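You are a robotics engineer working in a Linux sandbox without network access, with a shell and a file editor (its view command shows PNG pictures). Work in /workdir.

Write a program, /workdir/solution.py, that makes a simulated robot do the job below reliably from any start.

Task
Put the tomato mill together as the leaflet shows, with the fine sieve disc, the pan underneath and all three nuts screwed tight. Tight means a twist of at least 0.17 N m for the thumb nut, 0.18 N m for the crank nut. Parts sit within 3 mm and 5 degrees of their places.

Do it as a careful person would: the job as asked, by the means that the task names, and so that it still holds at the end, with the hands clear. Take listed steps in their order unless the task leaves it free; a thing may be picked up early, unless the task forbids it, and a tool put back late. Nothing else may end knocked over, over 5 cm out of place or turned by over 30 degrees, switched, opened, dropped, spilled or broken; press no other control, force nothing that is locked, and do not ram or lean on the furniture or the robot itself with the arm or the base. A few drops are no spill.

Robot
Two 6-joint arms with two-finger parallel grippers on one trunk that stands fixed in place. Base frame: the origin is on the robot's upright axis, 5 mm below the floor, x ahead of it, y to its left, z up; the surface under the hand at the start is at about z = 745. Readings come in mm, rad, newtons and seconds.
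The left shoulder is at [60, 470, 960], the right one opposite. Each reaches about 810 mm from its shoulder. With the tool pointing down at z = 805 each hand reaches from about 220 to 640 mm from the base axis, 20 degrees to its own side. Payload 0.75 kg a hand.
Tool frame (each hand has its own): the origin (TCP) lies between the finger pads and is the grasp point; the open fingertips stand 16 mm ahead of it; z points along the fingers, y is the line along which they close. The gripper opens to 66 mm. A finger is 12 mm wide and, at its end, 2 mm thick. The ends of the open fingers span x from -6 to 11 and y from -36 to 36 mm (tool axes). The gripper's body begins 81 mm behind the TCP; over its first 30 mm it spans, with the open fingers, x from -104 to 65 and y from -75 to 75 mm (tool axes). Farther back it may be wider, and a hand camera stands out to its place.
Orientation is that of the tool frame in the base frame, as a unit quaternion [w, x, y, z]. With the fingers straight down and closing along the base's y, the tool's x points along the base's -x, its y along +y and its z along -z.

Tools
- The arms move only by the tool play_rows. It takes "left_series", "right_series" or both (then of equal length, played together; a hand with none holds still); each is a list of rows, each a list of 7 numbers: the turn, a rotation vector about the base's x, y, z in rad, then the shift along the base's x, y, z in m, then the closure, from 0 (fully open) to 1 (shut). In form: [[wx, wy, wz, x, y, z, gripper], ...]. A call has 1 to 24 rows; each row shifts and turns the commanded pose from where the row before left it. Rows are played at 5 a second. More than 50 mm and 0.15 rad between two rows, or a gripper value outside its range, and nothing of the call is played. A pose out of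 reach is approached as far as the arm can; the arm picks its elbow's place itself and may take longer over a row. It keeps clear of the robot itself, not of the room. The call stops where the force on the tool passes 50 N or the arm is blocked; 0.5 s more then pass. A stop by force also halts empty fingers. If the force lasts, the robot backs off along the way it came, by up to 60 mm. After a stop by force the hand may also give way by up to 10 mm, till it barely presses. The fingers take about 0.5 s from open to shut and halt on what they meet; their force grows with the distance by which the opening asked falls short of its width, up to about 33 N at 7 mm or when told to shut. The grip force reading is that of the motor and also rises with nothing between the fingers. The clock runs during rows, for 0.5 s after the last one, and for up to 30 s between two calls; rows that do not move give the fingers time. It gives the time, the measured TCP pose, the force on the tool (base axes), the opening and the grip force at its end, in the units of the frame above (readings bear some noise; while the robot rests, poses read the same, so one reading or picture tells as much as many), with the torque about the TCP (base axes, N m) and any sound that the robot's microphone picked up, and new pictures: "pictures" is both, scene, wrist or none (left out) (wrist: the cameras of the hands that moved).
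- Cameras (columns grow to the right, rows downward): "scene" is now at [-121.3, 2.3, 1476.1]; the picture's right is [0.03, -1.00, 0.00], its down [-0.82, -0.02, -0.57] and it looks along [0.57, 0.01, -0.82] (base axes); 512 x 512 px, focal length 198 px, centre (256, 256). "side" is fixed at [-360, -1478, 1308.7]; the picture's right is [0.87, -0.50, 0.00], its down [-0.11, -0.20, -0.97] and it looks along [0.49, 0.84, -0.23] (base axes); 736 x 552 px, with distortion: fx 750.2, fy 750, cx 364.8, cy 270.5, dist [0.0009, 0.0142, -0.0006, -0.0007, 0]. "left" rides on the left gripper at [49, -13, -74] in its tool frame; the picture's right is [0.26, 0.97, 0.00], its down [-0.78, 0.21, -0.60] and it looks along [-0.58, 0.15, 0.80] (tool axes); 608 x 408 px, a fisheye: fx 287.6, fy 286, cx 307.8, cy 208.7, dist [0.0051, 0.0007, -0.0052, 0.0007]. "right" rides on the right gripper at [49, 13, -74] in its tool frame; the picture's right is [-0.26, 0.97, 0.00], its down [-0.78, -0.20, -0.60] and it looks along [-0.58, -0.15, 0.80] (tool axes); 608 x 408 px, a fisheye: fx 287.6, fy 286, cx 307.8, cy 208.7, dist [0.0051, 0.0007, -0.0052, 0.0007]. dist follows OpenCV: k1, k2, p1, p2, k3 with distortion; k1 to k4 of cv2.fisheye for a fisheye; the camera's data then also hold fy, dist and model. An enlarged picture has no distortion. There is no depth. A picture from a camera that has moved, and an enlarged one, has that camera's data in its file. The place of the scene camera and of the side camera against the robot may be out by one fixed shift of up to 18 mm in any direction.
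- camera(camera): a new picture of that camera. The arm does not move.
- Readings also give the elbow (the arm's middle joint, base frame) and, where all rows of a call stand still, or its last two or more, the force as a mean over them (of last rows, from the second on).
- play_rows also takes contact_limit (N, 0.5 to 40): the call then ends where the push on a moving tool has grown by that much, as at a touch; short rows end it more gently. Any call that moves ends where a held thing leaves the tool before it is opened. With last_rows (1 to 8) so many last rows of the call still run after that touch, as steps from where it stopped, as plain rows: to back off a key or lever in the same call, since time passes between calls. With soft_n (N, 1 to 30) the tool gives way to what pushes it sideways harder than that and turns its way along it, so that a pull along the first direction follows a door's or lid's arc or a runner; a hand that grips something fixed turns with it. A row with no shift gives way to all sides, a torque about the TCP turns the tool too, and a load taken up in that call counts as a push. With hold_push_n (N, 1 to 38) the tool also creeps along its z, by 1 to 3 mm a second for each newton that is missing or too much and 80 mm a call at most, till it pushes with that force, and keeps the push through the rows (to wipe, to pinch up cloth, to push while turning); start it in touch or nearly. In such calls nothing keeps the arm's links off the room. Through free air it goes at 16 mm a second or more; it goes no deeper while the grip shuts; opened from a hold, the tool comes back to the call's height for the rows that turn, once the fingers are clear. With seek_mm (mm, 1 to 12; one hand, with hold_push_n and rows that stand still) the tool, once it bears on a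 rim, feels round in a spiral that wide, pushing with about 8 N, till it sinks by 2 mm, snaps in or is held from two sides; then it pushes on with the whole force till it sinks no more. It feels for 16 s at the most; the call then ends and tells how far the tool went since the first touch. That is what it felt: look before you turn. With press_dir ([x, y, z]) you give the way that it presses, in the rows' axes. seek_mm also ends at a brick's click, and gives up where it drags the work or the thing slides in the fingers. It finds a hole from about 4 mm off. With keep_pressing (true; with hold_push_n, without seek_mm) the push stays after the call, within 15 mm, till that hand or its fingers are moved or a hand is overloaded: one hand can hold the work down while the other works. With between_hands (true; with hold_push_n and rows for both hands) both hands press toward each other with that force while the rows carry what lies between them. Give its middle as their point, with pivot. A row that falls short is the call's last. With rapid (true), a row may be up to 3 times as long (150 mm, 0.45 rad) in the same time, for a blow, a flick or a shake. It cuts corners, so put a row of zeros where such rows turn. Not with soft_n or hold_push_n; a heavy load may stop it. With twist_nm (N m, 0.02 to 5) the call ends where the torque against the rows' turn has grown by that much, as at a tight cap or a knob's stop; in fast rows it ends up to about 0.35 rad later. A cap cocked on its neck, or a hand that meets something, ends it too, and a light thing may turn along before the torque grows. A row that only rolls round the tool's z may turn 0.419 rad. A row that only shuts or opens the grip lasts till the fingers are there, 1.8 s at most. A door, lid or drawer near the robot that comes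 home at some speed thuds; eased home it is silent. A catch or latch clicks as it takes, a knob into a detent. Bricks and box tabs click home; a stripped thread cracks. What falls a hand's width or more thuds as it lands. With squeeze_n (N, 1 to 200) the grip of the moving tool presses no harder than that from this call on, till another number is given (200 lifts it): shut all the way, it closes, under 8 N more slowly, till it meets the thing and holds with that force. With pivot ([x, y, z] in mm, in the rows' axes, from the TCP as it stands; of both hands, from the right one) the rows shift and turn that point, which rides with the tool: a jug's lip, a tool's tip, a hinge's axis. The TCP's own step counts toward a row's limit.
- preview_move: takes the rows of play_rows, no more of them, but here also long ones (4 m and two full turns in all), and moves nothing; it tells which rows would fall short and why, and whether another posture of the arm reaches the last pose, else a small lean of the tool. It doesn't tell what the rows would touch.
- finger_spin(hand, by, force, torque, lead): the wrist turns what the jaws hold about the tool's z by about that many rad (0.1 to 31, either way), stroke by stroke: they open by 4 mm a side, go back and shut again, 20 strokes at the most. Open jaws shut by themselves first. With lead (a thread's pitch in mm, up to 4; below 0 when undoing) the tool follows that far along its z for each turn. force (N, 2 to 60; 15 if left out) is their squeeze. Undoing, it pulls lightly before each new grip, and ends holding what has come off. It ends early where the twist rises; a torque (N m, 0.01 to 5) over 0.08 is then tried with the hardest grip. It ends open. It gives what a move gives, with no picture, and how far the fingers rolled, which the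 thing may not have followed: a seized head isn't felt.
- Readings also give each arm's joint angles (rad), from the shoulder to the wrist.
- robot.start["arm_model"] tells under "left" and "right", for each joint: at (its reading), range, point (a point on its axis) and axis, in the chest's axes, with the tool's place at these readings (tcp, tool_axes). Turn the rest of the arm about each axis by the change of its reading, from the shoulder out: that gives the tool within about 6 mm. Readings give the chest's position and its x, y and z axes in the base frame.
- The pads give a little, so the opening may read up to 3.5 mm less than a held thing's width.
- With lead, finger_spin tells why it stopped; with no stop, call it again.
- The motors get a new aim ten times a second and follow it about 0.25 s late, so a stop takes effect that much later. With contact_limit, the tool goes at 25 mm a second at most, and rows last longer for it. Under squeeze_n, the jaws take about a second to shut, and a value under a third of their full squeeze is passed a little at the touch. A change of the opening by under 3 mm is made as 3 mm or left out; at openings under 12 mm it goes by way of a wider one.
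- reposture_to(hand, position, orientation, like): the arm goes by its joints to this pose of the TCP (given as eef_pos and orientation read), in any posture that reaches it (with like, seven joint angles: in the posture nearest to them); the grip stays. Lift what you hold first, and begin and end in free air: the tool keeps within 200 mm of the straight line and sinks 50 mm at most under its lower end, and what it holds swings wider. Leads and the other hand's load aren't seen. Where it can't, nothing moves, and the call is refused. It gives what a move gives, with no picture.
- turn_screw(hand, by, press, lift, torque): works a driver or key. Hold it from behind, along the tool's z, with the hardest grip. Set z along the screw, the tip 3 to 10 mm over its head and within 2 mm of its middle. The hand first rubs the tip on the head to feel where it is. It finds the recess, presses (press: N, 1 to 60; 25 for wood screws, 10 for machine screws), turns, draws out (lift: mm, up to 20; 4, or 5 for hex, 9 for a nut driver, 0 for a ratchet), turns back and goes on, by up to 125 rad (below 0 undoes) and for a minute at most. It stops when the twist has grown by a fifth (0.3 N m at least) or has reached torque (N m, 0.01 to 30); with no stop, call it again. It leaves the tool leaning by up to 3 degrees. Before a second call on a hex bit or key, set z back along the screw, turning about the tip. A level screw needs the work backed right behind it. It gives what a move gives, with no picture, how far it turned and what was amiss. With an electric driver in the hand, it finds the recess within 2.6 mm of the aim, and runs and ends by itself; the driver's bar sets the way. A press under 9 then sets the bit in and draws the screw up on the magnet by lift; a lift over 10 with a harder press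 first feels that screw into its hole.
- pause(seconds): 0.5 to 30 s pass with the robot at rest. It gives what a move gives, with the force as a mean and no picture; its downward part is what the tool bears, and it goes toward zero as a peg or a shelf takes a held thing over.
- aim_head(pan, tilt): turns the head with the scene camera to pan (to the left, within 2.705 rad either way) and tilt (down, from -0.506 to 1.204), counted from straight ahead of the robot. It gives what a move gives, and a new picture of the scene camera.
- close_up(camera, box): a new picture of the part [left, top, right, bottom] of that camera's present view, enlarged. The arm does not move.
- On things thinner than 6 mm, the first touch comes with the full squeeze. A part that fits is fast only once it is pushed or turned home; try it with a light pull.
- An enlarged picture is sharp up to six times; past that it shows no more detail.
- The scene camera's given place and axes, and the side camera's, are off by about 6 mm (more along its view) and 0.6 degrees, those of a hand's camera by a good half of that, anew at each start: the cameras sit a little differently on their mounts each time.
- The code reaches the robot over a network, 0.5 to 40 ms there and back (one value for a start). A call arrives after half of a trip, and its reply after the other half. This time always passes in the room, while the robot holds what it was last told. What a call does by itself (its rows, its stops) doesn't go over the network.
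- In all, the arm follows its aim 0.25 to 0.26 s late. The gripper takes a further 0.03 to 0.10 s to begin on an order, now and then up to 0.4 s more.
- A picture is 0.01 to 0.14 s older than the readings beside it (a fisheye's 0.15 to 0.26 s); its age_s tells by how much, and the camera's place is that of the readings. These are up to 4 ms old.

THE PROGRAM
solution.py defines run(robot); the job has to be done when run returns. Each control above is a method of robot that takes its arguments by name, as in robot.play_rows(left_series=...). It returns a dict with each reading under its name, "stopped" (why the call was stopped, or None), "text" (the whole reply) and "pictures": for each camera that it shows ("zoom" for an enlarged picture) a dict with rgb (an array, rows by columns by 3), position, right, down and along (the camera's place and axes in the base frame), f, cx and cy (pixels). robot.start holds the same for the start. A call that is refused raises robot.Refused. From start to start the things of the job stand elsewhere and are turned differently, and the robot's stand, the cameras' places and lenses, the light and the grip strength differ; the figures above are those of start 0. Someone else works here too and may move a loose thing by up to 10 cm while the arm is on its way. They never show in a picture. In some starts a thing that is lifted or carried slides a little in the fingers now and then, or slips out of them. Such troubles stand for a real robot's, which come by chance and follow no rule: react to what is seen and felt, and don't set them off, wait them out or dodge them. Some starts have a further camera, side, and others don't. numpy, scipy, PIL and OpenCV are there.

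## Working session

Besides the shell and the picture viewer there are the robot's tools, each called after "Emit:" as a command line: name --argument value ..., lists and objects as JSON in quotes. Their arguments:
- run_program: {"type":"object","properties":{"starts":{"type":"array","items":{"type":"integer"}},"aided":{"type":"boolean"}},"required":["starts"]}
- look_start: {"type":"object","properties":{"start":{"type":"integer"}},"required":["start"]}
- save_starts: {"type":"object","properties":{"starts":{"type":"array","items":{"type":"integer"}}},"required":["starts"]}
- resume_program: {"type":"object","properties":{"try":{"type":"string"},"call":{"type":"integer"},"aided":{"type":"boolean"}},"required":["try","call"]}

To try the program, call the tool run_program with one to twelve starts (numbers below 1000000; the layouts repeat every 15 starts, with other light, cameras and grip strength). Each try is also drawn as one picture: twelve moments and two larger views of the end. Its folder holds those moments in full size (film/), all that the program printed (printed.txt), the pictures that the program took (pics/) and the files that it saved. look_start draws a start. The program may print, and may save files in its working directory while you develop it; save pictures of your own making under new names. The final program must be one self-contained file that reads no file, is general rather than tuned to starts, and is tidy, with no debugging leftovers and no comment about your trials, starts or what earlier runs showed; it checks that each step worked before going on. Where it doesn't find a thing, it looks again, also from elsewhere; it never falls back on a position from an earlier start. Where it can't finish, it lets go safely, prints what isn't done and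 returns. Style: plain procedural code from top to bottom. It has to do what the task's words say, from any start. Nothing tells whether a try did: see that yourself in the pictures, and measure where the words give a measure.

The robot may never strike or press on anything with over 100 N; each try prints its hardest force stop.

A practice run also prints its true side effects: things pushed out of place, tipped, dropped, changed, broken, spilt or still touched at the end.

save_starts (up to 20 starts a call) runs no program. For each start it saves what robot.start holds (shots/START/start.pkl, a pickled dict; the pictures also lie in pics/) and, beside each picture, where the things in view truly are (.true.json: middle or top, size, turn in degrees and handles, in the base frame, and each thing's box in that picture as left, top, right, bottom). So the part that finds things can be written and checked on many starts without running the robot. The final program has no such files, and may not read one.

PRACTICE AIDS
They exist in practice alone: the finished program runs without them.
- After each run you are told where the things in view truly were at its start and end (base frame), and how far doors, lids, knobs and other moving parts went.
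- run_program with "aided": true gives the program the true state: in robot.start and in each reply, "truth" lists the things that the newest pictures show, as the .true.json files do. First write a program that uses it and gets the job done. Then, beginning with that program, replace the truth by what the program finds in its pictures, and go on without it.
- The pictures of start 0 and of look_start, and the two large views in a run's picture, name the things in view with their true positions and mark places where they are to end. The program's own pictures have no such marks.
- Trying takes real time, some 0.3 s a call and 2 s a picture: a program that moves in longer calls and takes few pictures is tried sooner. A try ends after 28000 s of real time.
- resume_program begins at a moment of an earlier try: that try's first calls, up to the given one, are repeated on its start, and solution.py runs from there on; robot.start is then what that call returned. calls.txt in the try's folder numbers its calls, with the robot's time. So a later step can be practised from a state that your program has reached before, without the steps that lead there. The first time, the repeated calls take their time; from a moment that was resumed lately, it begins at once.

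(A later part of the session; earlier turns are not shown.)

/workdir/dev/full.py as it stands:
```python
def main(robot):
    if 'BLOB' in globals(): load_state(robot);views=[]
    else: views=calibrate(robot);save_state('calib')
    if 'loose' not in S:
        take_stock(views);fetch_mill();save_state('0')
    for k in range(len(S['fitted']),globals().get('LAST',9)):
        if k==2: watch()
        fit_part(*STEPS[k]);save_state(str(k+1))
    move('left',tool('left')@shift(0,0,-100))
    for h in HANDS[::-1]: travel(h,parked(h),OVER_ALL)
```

View /tmp/m.png

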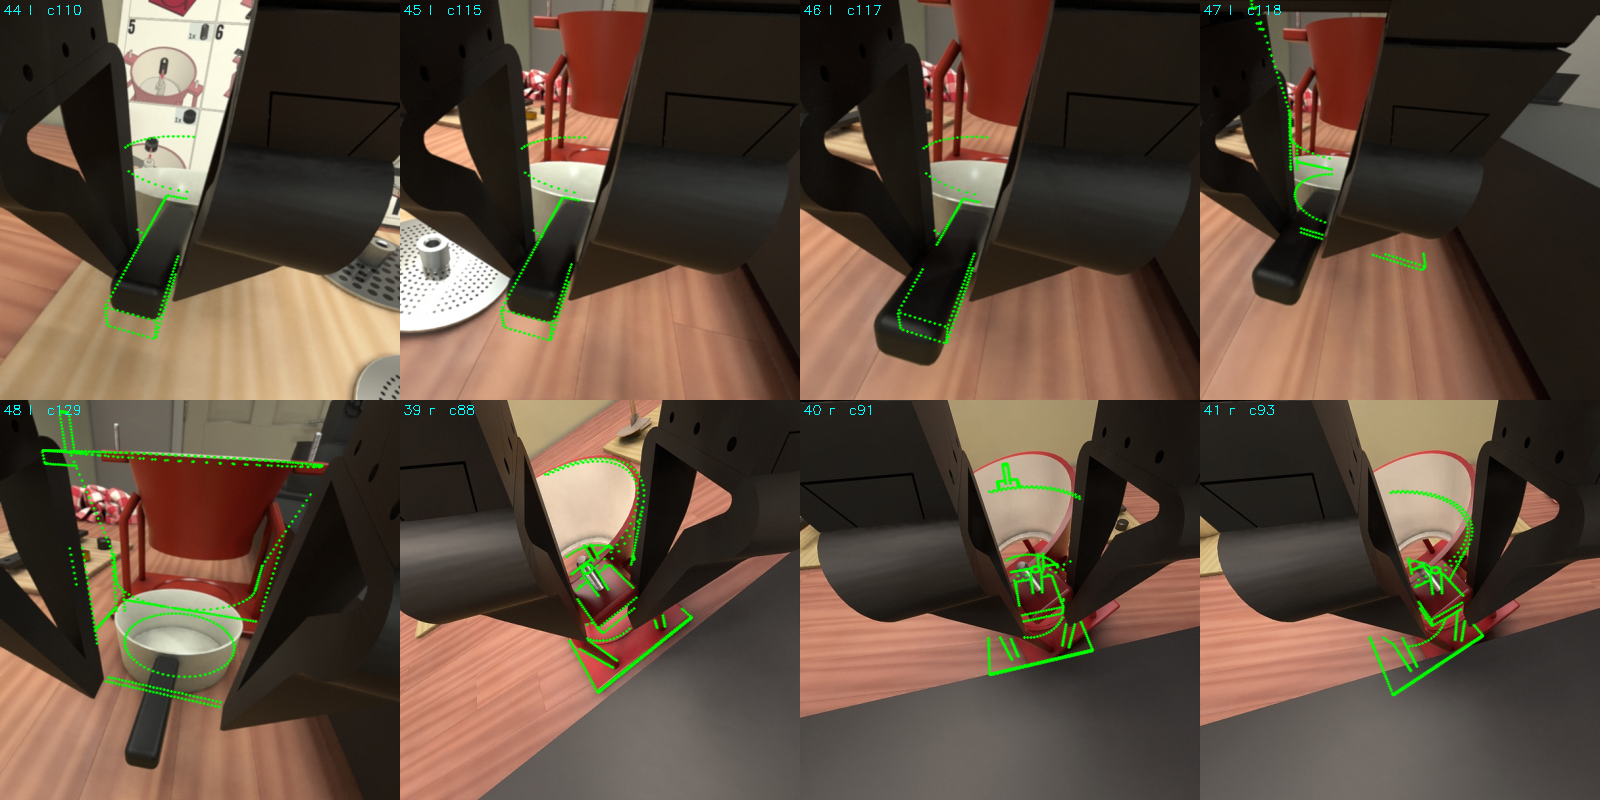

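```bash
cd /workdir && ls -la src dev && wc -l src/*.py dev/full.py && cat dev/build.sh dev/res.sh
```

```text
dev:
total 136
drwxr-xr-x 2 agent agent 4096 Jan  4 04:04 .
drwxr-xr-x 9 agent agent 4096 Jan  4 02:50 ..
-rw-r--r-- 1 agent agent 2264 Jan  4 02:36 base0.py
-rwxr-xr-x 1 agent agent  259 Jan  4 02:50 build.sh
-rw-r--r-- 1 agent agent 3131 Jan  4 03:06 caltest.py
-rw-r--r-- 1 agent agent  627 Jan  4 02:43 data.py
-rw-r--r-- 1 agent agent 2006 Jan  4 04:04 devtools.py
-rw-r--r-- 1 agent agent 4317 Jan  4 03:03 dims.py
-rw-r--r-- 1 agent agent  822 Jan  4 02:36 e1.py
-rw-r--r-- 1 agent agent  936 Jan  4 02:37 e2.py
-rw-r--r-- 1 agent agent  846 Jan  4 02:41 e3.py
-rw-r--r-- 1 agent agent 1049 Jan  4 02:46 e4.py
-rw-r--r-- 1 agent agent 1568 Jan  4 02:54 e5.py
-rw-r--r-- 1 agent agent   62 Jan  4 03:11 e6.py
-rw-r--r-- 1 agent agent 1086 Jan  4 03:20 e7.py
-rw-r--r-- 1 agent agent  716 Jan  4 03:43 e8.py
-rw-r--r-- 1 agent agent 1679 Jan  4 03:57 e9.py
-rw-r--r-- 1 agent agent 2522 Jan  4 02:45 fitkin.py
-rw-r--r-- 1 agent agent 2297 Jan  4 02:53 fric.py
-rw-r--r-- 1 agent agent  442 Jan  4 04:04 full.py
-rw-r--r-- 1 agent agent 1384 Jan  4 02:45 kin.py
-rw-r--r-- 1 agent agent  720 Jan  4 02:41 kin0.py
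-rw-r--r-- 1 agent agent  988 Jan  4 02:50 log.py
-rw-r--r-- 1 agent agent  652 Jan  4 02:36 mont.py
-rw-r--r-- 1 agent agent 2774 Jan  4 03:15 off.py
-rw-r--r-- 1 agent agent  709 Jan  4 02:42 ortho.py
-rw-r--r-- 1 agent agent 1037 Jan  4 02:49 plot.py
-rw-r--r-- 1 agent agent  793 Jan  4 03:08 recal.py
-rwxr-xr-x 1 agent agent  433 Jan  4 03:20 res.sh
-rw-r--r-- 1 agent agent 3636 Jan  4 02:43 sfm.py
-rw-r--r-- 1 agent agent  532 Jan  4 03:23 show.py
-rw-r--r-- 1 agent agent  779 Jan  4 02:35 tab.py
-rw-r--r-- 1 agent agent  817 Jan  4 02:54 trace.py

src:
total 76
drwxr-xr-x 2 agent agent 4096 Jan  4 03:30 .
drwxr-xr-x 9 agent agent 4096 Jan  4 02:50 ..
-rw-r--r-- 1 agent agent 9835 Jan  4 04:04 10_arm.py
-rw-r--r-- 1 agent agent 9714 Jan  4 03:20 20_camera.py
-rw-r--r-- 1 agent agent 2646 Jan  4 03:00 30_shapes.py
-rw-r--r-- 1 agent agent 1916 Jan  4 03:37 31_parts.py
-rw-r--r-- 1 agent agent 9568 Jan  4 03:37 40_see.py
-rw-r--r-- 1 agent agent 2365 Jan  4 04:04 50_find.py
-rw-r--r-- 1 agent agent 8764 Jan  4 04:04 60_handle.py
-rw-r--r-- 1 agent agent 7568 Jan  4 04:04 70_steps.py
  283 src/10_arm.py
  195 src/20_camera.py
   70 src/30_shapes.py
   30 src/31_parts.py
  188 src/40_see.py
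   43 src/50_find.py
  193 src/60_handle.py
  205 src/70_steps.py
   10 dev/full.py
 1217 total
#!/bin/sh
# usage: dev/build.sh mainfile  (mainfile defines main(robot))
cd /workdir
(cat src/[1-8]*.py; echo "np.set_printoptions(precision=3,suppress=True,linewidth=200)"; cat dev/devtools.py "$@" dev/log.py) > solution.py
python3 -m py_compile solution.py
#!/bin/sh
# usage: dev/res.sh RUN STATE MAINFILE : build a program that resumes from a saved state
cd /workdir
python3 - "$1" "$2" <<'P' > /tmp/blob.py
import sys,base64,pickle,glob
r,s=sys.argv[1].split('_');f='/workdir/runs/%03d_start%s/state_%s.pkl'%(int(r),s,sys.argv[2]);b=open(f,'rb').read()
print('BLOB=%r'%base64.b64encode(b).decode());print(f,'call',pickle.loads(b)['call'],file=sys.stderr)
P
dev/build.sh /tmp/blob.py "$3"
```

```bash
cd /workdir && cat src/10_arm.py src/20_camera.py
```

```text
import cv2
import numpy as np
from scipy.optimize import least_squares
from scipy.spatial import ConvexHull
from scipy.spatial.transform import Rotation

HANDS = ('left', 'right')
CAMERAS = HANDS + ('scene',)
SIDE = {'left': 1, 'right': -1}
UP = np.array([0., 0., 1.])
MIDDLE = np.array([480., 0., 745.])

# The arms, in mm.
SHOULDER = {hand: np.array([60., 470. * SIDE[hand], 960.]) for hand in HANDS}
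UPPER_ARM = np.array([59.55, 0., 300.])
FOREARM, WRIST = 300., 199.8

# What the program knows: the robot, its newest readings, the calibration and where the things are.
S = {}


class Trouble(Exception):
    """A step did not work out."""


# ---------------------------------------------------------------- poses (4 x 4 matrices, mm)

def shift(x, y=None, z=None):
    T = np.eye(4)
    T[:3, 3] = x if y is None else (x, y, z)
    return T


def turn(vector):
    T = np.eye(4)
    T[:3, :3] = cv2.Rodrigues(np.array(vector, float))[0]
    return T


def rx(degrees):
    return turn([np.radians(degrees), 0, 0])


def ry(degrees):
    return turn([0, np.radians(degrees), 0])


def rz(degrees):
    return turn([0, 0, np.radians(degrees)])


def inv(T):
    return np.linalg.inv(T)


def norm(v):
    return np.linalg.norm(v, axis=-1)


def unit(v):
    return v / np.maximum(norm(v), 1e-9)[..., None]


def apply(T, points):
    return np.asarray(points, float) @ T[:3, :3].T + T[:3, 3]


def wrap(degrees, period=360):
    return (degrees + period / 2) % period - period / 2


def bearing(v):
    return np.degrees(np.arctan2(v[1], v[0]))


def yaw_of(T):
    return bearing([T[0, 0] + T[1, 1], T[1, 0] - T[0, 1]])


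def tilt_of(T):
    return np.degrees(np.arccos(np.clip(T[2, 2], -1, 1)))


def between(A, B):
    """The turn and the shift, along the base's axes, that lead from A to B."""
    return np.r_[Rotation.from_matrix(B[:3, :3] @ A[:3, :3].T).as_rotvec(), B[:3, 3] - A[:3, 3]]


def stepped(T, step):
    """T turned about its own origin and shifted, along the base's axes."""
    N = turn(step[:3]) @ T
    N[:3, 3] = T[:3, 3] + step[3:6]
    return N


def raised(T, height):
    return shift(0, 0, height) @ T


def tool_pose(point, heading, lean=0., roll=0.):
    """The tool at a point. Its camera looks toward the heading and its fingers lean that way; then it rolls."""
    return shift(point) @ rz(heading) @ ry(-lean) @ rz(roll) @ ry(180)


# ---------------------------------------------------------------- kinematics

def forward(hand, q):
    a = np.degrees(q)
    return (shift(SHOULDER[hand]) @ rz(a[0]) @ ry(a[1]) @ shift(UPPER_ARM) @ ry(a[2]) @ shift(0, 0, FOREARM)
            @ rz(a[3]) @ ry(a[4]) @ rz(a[5]) @ shift(0, 0, WRIST))


def inverse(hand, T):
    wrist = T[:3, 3] - WRIST * T[:3, 2] - SHOULDER[hand]
    upper, crook = norm(UPPER_ARM), np.arctan2(UPPER_ARM[0], UPPER_ARM[2])
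    bend = np.arccos(np.clip((wrist @ wrist - upper ** 2 - FOREARM ** 2) / (2 * upper * FOREARM), -1, 1))
    waist = np.arctan2(wrist[1], wrist[0])
    shoulder = (np.arctan2(norm(wrist[:2]), wrist[2]) - crook
                - np.arctan2(FOREARM * np.sin(bend), upper + FOREARM * np.cos(bend)))
    M = (turn([0, 0, waist]) @ turn([0, shoulder + bend + crook, 0])).T @ T
    return np.array([waist, shoulder, bend + crook, np.arctan2(M[1, 2], M[0, 2]),
                     np.arccos(np.clip(M[2, 2], -1, 1)), np.arctan2(M[2, 1], -M[2, 0])])


def true_pose(hand, q):
    """Where the tool truly is when the joints read q."""
    return S['base'][hand] @ forward(hand, q + S['offsets'][hand])


def joints_for(hand, T):
    """What the joints read when the tool truly is at T."""
    return inverse(hand, inv(S['base'][hand]) @ T) - S['offsets'][hand]


def reachable(hand, T):
    q = joints_for(hand, T)
    return q[1] < 1.17 and 0.5 < q[2] < 2.9 and abs(q[3]) < 2 and 0.35 < q[4] < 2.12 and abs(q[5]) < 2.85


def slack(q):
    """How far the command leads each joint while it turns backward and forward, from weight and friction."""
    load = 1.3 * np.cos(q[1]) + 6.6 * np.sin(q[1]) + 3.9 * np.sin(q[1] + q[2])
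    return np.array([[-1.5, -3 - 3.7 * load, -16, -3, -4, -3], [1.5, -2, -3, 3, 4, 3]]) / 1000


def read_pose(hand):
    w, x, y, z = S['now'][hand + '_orientation']
    return shift(S['now'][hand + '_eef_pos']) @ turn(Rotation.from_quat([x, y, z, w]).as_rotvec())


def joints(hand):
    return inverse(hand, read_pose(hand))


def tool(hand):
    return true_pose(hand, joints(hand))


def gap(hand):
    return S['now'][hand + '_finger_gap']


# ---------------------------------------------------------------- moving

def play(hand, aims, rest=0, **options):
    """Commands a series of joint angles, a row or more each, and notes how far the joints stay behind."""
    last = forward(hand, joints(hand) + S['lag'][hand])
    rows = []
    for q in aims:
        pose = forward(hand, q)
        step = between(last, pose)
        count = int(max(norm(step[:3]) / 0.148, norm(step[3:]) / 49)) + 1
        rows += [np.r_[step[:3] / count, step[3:] / count / 1000, S['closure'][hand]].tolist()] * count
        last = pose
    rows += [[0.] * 6 + [S['closure'][hand]]] * rest
    for first in range(0, len(rows), 24):
        S['now'] = S['robot'].play_rows(**{hand + '_series': rows[first:first + 24]}, **options)
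        if S['now']['stopped'] or 'out of reach' in S['now']['text']:
            S['lag'][hand] = slack(joints(hand)).mean(0)
            raise Trouble('the %s arm stopped: %s' % (hand, S['now']['stopped'] or 'out of reach'))
    S['lag'][hand] = inverse(hand, last) - joints(hand)


def move(hand, *poses, speed=30., rest=0, straight=True, touching=False):
    """Goes through the poses at so many mm a row, in straight lines or by its joints, leading each by its slack."""
    last = tool(hand)
    path = [joints(hand)]
    for pose in poses:
        step, start = between(last, pose), path[-1]
        change = joints_for(hand, pose) - start
        angle = norm(step[:3]) if straight else abs(change).max()
        count = int(max(norm(step[3:]) / speed, angle / min(0.125, speed / 120))) + 1
        shares = list(np.arange(1, count + 1) / count)
        if norm(step[3:]) / count > 10:
            shares[-1:] = [1 - 0.4 / count, 1 - 0.1 / count, 1]
        path += [joints_for(hand, stepped(last, step * k)) if straight else start + change * k for k in shares]
        last = pose
    lead, aims = S['lag'][hand], []
    for before, q in zip(path, path[1:]):
        lead = np.clip(lead + (q - before) * [1, 6, 2, 1, 1, 1], *slack(q))
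        aims.append(q + lead)
    play(hand, aims, rest)
    if not touching:
        S['lag'][hand] += 0.6 * (np.clip(S['lag'][hand], *slack(path[-1])) - S['lag'][hand])


def relax(hand):
    """Takes the push off what the hand touches."""
    q = joints(hand)
    play(hand, [q + slack(q).mean(0)])


def eased(hand, T):
    """The pose, leaned away from the shoulder as little as brings it within reach."""
    across = np.cross(unit((T[:3, 3] - SHOULDER[hand]) * [1, 1, 0]), UP)
    for lean in sorted(range(-60, 70), key=abs):
        pose = stepped(T, np.r_[across * np.radians(lean), 0, 0, 0])
        if reachable(hand, pose):
            return pose
    raise Trouble('the %s arm cannot reach there' % hand)


def travel(hand, goal, height, speed=35.):
    """Goes up to a height over the table, across, and down to the goal."""
    start, end = (eased(hand, raised(T, max(S['table'] + height - T[2, 3], 0))) for T in (tool(hand), goal))
    if start[2, 3] > tool(hand)[2, 3] + 3:
        move(hand, start, speed=speed)
    move(hand, end, speed=speed, straight=False)
    if end[2, 3] > goal[2, 3]:
        move(hand, goal, speed=speed)


def jacobian(hand, point):
    here = tool(hand) @ shift(point)
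    return np.array([between(here, true_pose(hand, joints(hand) + 1e-4 * e) @ shift(point)) / 1e-4
                     for e in np.eye(6)]).T


def correction(J, error, weights):
    """The change of the joints that takes an error out. The shoulder sticks, so the others make it."""
    return np.linalg.lstsq(J * weights[:, None] * [1, 0, 1, 1, 1, 1], error * weights, rcond=1e-9)[0]


def nudge(hand, change):
    """Turns the joints by a little, keeping any push."""
    q, lag = joints(hand), S['lag'][hand]
    back, ahead = slack(q)
    lead = np.clip(lag + change * [1, 3, 1, 1, 1, 1], np.minimum(back, lag), np.maximum(ahead, lag))
    play(hand, [q + change + lead])


def settle(hand, goal, within=0.7, height=1.2, tilt=0.8, point=(0, 0, 0), tries=7):
    """Trims the tool onto the goal."""
    weights = 1 / np.r_[np.radians([tilt, tilt, tilt / 2]), within, within, height]
    for attempt in range(tries):
        error = between(tool(hand) @ shift(point), goal @ shift(point))
        if max(norm(part) for part in np.split(error * weights, [3, 5])) < 1:
            break
        J = jacobian(hand, point)
        change = correction(J, error, weights)
        if norm((error - J @ change) * weights) > 0.8 and attempt < tries - 2:
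            move(hand, goal, speed=3)
        else:
            nudge(hand, 0.7 * change)


def roll(hand, angle, step=0.41, **options):
    """Rolls the wrist alone, to an angle; tells whether it got there."""
    aim = joints(hand) + S['lag'][hand]
    count = int(abs(angle - aim[5]) / step) + 1
    row = np.r_[forward(hand, aim)[:3, 2] * (angle - aim[5]) / count, 0, 0, 0, S['closure'][hand]].tolist()
    S['now'] = S['robot'].play_rows(**{hand + '_series': [row] * count}, **options)
    S['lag'][hand] = slack(aim).mean(0) if S['now']['stopped'] else np.r_[aim[:5], angle] - joints(hand)
    return not S['now']['stopped']


def jaws(hand, opening, squeeze=200):
    """Opens the fingers to so many mm, or shuts them at 0."""
    S['closure'][hand] = float(np.clip(1 - opening / 66, 0, 1))
    play(hand, [], rest=2, squeeze_n=squeeze)
    return gap(hand)


# ---------------------------------------------------------------- cameras

def given_place(picture):
    axes = np.c_[picture['right'], picture['down'], picture['along']]
    return shift(picture['position']) @ turn(Rotation.from_matrix(axes).as_rotvec())


def camera_place(camera, given):
    """Where a camera truly is, from where it is said to be."""
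    if camera == 'scene':
        return S['base'][camera] @ given
    mount = S['mount'][camera]
    return true_pose(camera, inverse(camera, given @ inv(mount))) @ mount @ S['askew'][camera]


def snap(camera, box):
    picture = S['robot'].close_up(camera=camera, box=[int(round(v)) for v in box])['pictures']['zoom']
    given = given_place(picture)
    return {'camera': camera, 'rgb': np.ascontiguousarray(picture['rgb'], np.uint8), 'f': picture['f'],
            'centre': np.array([picture['cx'], picture['cy']]) - 0.5,
            'given': given, 'place': camera_place(camera, given),
            'hands': [(tool(hand), gap(hand)) for hand in HANDS]}


def look(camera, point, radius):
    """An enlarged picture of what lies within the radius round a point."""
    lens = S['lens'][camera]
    given = given_place(lens) if camera == 'scene' else read_pose(camera) @ S['mount'][camera]
    x, y, z = apply(inv(camera_place(camera, given)), point)
    if camera == 'scene':
        middle, half = np.array([x, y]) / z, radius / z
    else:
        middle, half = unit(np.array([x, y])) * np.arctan2(np.hypot(x, y), z), np.arctan(radius / norm([x, y, z]))
    size = np.array(lens['rgb'].shape[1::-1])
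    half = np.clip(half * lens['f'], size[0] / 12, size[1] / 2 - 4)
    middle = np.clip(middle * lens['f'] + [lens['cx'], lens['cy']], half, size - half)
    return snap(camera, np.r_[middle - half, middle + half])


def scene_tiles():
    lens = S['lens']['scene']
    size = 2 * round(lens['f'] / 4)
    corners = [np.round([lens['cx'] + i * size, lens['cy'] + j * size]) for j in (-1, 0) for i in (-1.5, -0.5, 0.5)]
    return [snap('scene', np.r_[corner, corner + size]) for corner in corners]


def survey():
    """One large picture of the whole table, from enlarged pictures of the scene camera."""
    tiles = scene_tiles()
    return dict(tiles[0], rgb=np.vstack([np.hstack([tile['rgb'] for tile in row]) for row in (tiles[:3], tiles[3:])]))


def project(view, points):
    local = (points - view['place'][:3, 3]) @ view['place'][:3, :3]
    return local[..., :2] / np.maximum(local[..., 2:], 1.) * view['f'] + view['centre']


def rays(view, pixels):
    flat = (np.atleast_2d(pixels) - view['centre']) / view['f']
    return unit(np.c_[flat, np.ones(len(flat))]) @ view['place'][:3, :3].T


# ---------------------------------------------------------------- calibration

def parked(hand):
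    return tool_pose([300, 480 * SIDE[hand], 1060], 0)


def matched_spots(views):
    """Pairs of pictures, with the pixels at which both show the same spots."""
    sift = cv2.SIFT_create(1800, contrastThreshold=0.008, enable_precise_upscale=True)
    found, pairs = [], []
    for view in views:
        dark = (cv2.GaussianBlur(view['rgb'].max(2), (0, 0), 2) < 75).astype(np.uint8)
        robot = cv2.dilate(cv2.erode(dark, np.ones((15, 15))), np.ones((31, 31)))
        keys, marks = sift.detectAndCompute(cv2.cvtColor(view['rgb'], cv2.COLOR_RGB2GRAY), 1 - robot)
        if len(keys) > 20:
            found.append((view, np.array([key.pt for key in keys]), np.sqrt(marks / marks.sum(1, keepdims=True))))
    for index, (a, pixels_a, marks_a) in enumerate(found):
        for b, pixels_b, marks_b in found[:index]:
            if a['camera'] == b['camera'] == 'scene':
                continue
            alike = marks_a @ marks_b.T
            own, partner = np.arange(len(alike)), alike.argmax(1)
            best, mutual = alike.max(1), alike.argmax(0)[partner] == own
            alike[own, partner] = 0
            clear = mutual & (1 - best < 0.6 * (1 - alike.max(1)))
            if clear.sum() < 16:
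                continue
            at_a, at_b = pixels_a[clear], pixels_b[partner[clear]]
            agree = cv2.findEssentialMat((at_a - a['centre']) / a['f'], (at_b - b['centre']) / b['f'], np.eye(3),
                                         cv2.RANSAC, 0.999, 0.004)[1]
            if agree is not None and agree.sum() >= 14:
                pairs.append((a, b, at_a[agree.ravel() > 0], at_b[agree.ravel() > 0]))
    return pairs


def table_plane(pairs):
    """The lowest level that many matched spots lie on, as its slopes and its height in the middle of the work."""
    spots = []
    for a, b, at_a, at_b in pairs:
        ray_a, ray_b = rays(a, at_a), rays(b, at_b)
        across = np.cross(ray_a, ray_b)
        reach = (np.cross(b['place'][:3, 3] - a['place'][:3, 3], ray_b) * across).sum(1) / (norm(across) ** 2 + 1e-12)
        spots += list((a['place'][:3, 3] + reach[:, None] * ray_a)[norm(across) > 0.25])
    spots = np.array(spots)
    spots = spots[(norm(spots[:, :2] - MIDDLE[:2]) < 600) & (abs(spots[:, 2] - MIDDLE[2]) < 40)]
    terms = np.c_[spots[:, :2] - MIDDLE[:2], np.ones(len(spots))]
    _, cell, crowd = np.unique(spots[:, :2] // 30, axis=0, return_inverse=True, return_counts=True)
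    weights = 1 / (crowd[cell.ravel()] + 2)
    slopes = np.linspace(-0.012, 0.012, 13)
    planes = np.array([(a, b, z) for a in slopes for b in slopes for z in np.arange(-30, 30) + MIDDLE[2]])
    scores = [weights @ (np.exp(-0.5 * above ** 2) - 3. * (abs(above + 10) < 3))
              for above in (spots[:, 2] - terms @ plane for plane in planes)]
    plane = planes[np.argmax(scores)]
    for _ in range(5):
        near = np.sqrt(weights) * np.exp(-0.15 * (spots[:, 2] - terms @ plane) ** 2)
        plane = np.linalg.lstsq(terms * near[:, None], spots[:, 2] * near, rcond=None)[0]
    return plane


def solve_calibration(views):
    """Finds how the arms stand, their joints' offsets and the cameras' seats that make all pictures agree."""
    pairs = matched_spots(views)
    for camera in CAMERAS:
        if sum(len(at) for a, b, at, _ in pairs if camera in (a['camera'], b['camera'])) < 150:
            raise Trouble('the %s camera shows too little to calibrate by' % camera)
    pivots = (MIDDLE, MIDDLE, S['lens']['scene']['position'])
    spread = np.r_[[0.015, 0.015, 0.02, 12, 12, 12] * 3, [1e-6, 0.01, 0.015, 0.05, 0.05, 0.05] * 2,
                   [0.006, 0.006, 0.006, 3, 3, 6] * 2]

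    def misses(x):
        values = (x * spread).reshape(7, 6)
        S['base'] = {camera: stepped(shift(pivot), step) @ inv(shift(pivot))
                     for camera, pivot, step in zip(CAMERAS, pivots, values)}
        S['offsets'] = dict(zip(HANDS, values[3:]))
        S['askew'] = {hand: stepped(np.eye(4), step) for hand, step in zip(HANDS, values[5:])}
        for view in views:
            view['place'] = camera_place(view['camera'], view['given'])
        out = [np.repeat(x / 3, 16)]
        for hand in HANDS:
            usual = tool_pose([400, 250 * SIDE[hand], 850], 0)
            out.append(np.repeat((true_pose(hand, inverse(hand, usual)) - usual)[:3, 3] / 8, 16))
        for a, b, at_a, at_b in pairs:
            base = unit(a['place'][:3, 3] - b['place'][:3, 3])
            ray_a, ray_b = rays(a, at_a), rays(b, at_b)
            across_a, across_b = np.cross(base, ray_a), np.cross(base, ray_b)
            out.append((across_a * ray_b).sum(1) / np.hypot(norm(across_a), norm(across_b)) / 0.001)
        return np.concatenate(out)

    x = least_squares(misses, np.zeros(len(spread)), loss='soft_l1', f_scale=3, max_nfev=8).x
    x = least_squares(misses, x, loss='cauchy', max_nfev=12).x
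    if np.median(abs(misses(x))) > 1.5:
        raise Trouble('the pictures do not agree on a calibration')
    rise_x, rise_y, S['table'] = table_plane(pairs)
    for camera in CAMERAS:
        S['base'][camera] = shift(MIDDLE) @ turn([-rise_y, rise_x, 0]) @ shift(-MIDDLE) @ S['base'][camera]
    print('calib', len(pairs), np.degrees([rise_x, rise_y]), S['table'])  # DEV


def calibration_views(hand, drift):
    """Pictures of the work from postures that move every joint."""
    views = []
    for x, y, z, heading, lean, roll in (
            (330, 400, 1000, -25, 10, 0), (440, 400, 940, -25, 0, -55), (480, 300, 960, -25, 20, -80),
            (470, 220, 990, -30, 20, 50), (400, 300, 930, 20, 0, 0), (330, 250, 900, -35, 15, 25),
            (300, 120, 930, -70, 15, 80), (290, 30, 970, -55, 0, 30), (350, 130, 1000, -20, 25, -25),
            (400, 230, 1020, -50, -10, 0)):
        side = SIDE[hand]
        move(hand, tool_pose([x - drift, y * side, z + drift], heading * side, lean, roll * side), speed=40, rest=3)
        views.append(snap(hand, [104, 4, 504, 404]))
    move(hand, parked(hand), speed=45)
    return views


def calibrate(robot):
    S.update(robot=robot, now=robot.start, lens=dict(robot.start['pictures']), closure=dict.fromkeys(HANDS, 0.),
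             base=dict.fromkeys(CAMERAS, np.eye(4)), offsets=dict.fromkeys(HANDS, np.zeros(6)),
             askew=dict.fromkeys(HANDS, np.eye(4)))
    S['lag'] = {hand: slack(joints(hand)).mean(0) for hand in HANDS}
    S['mount'] = {hand: inv(read_pose(hand)) @ given_place(S['lens'][hand]) for hand in HANDS}
    for hand in HANDS:
        move(hand, parked(hand), speed=45)
    S['lens']['scene'] = robot.aim_head(pan=0., tilt=0.85)['pictures']['scene']
    views = []
    for drift in (0, 15, 30):
        views += calibration_views('left', drift) + calibration_views('right', drift)
        try:
            solve_calibration(views + scene_tiles())
            return views
        except Trouble as trouble:
            print(trouble)
    raise Trouble('the arms and cameras could not be calibrated')
```

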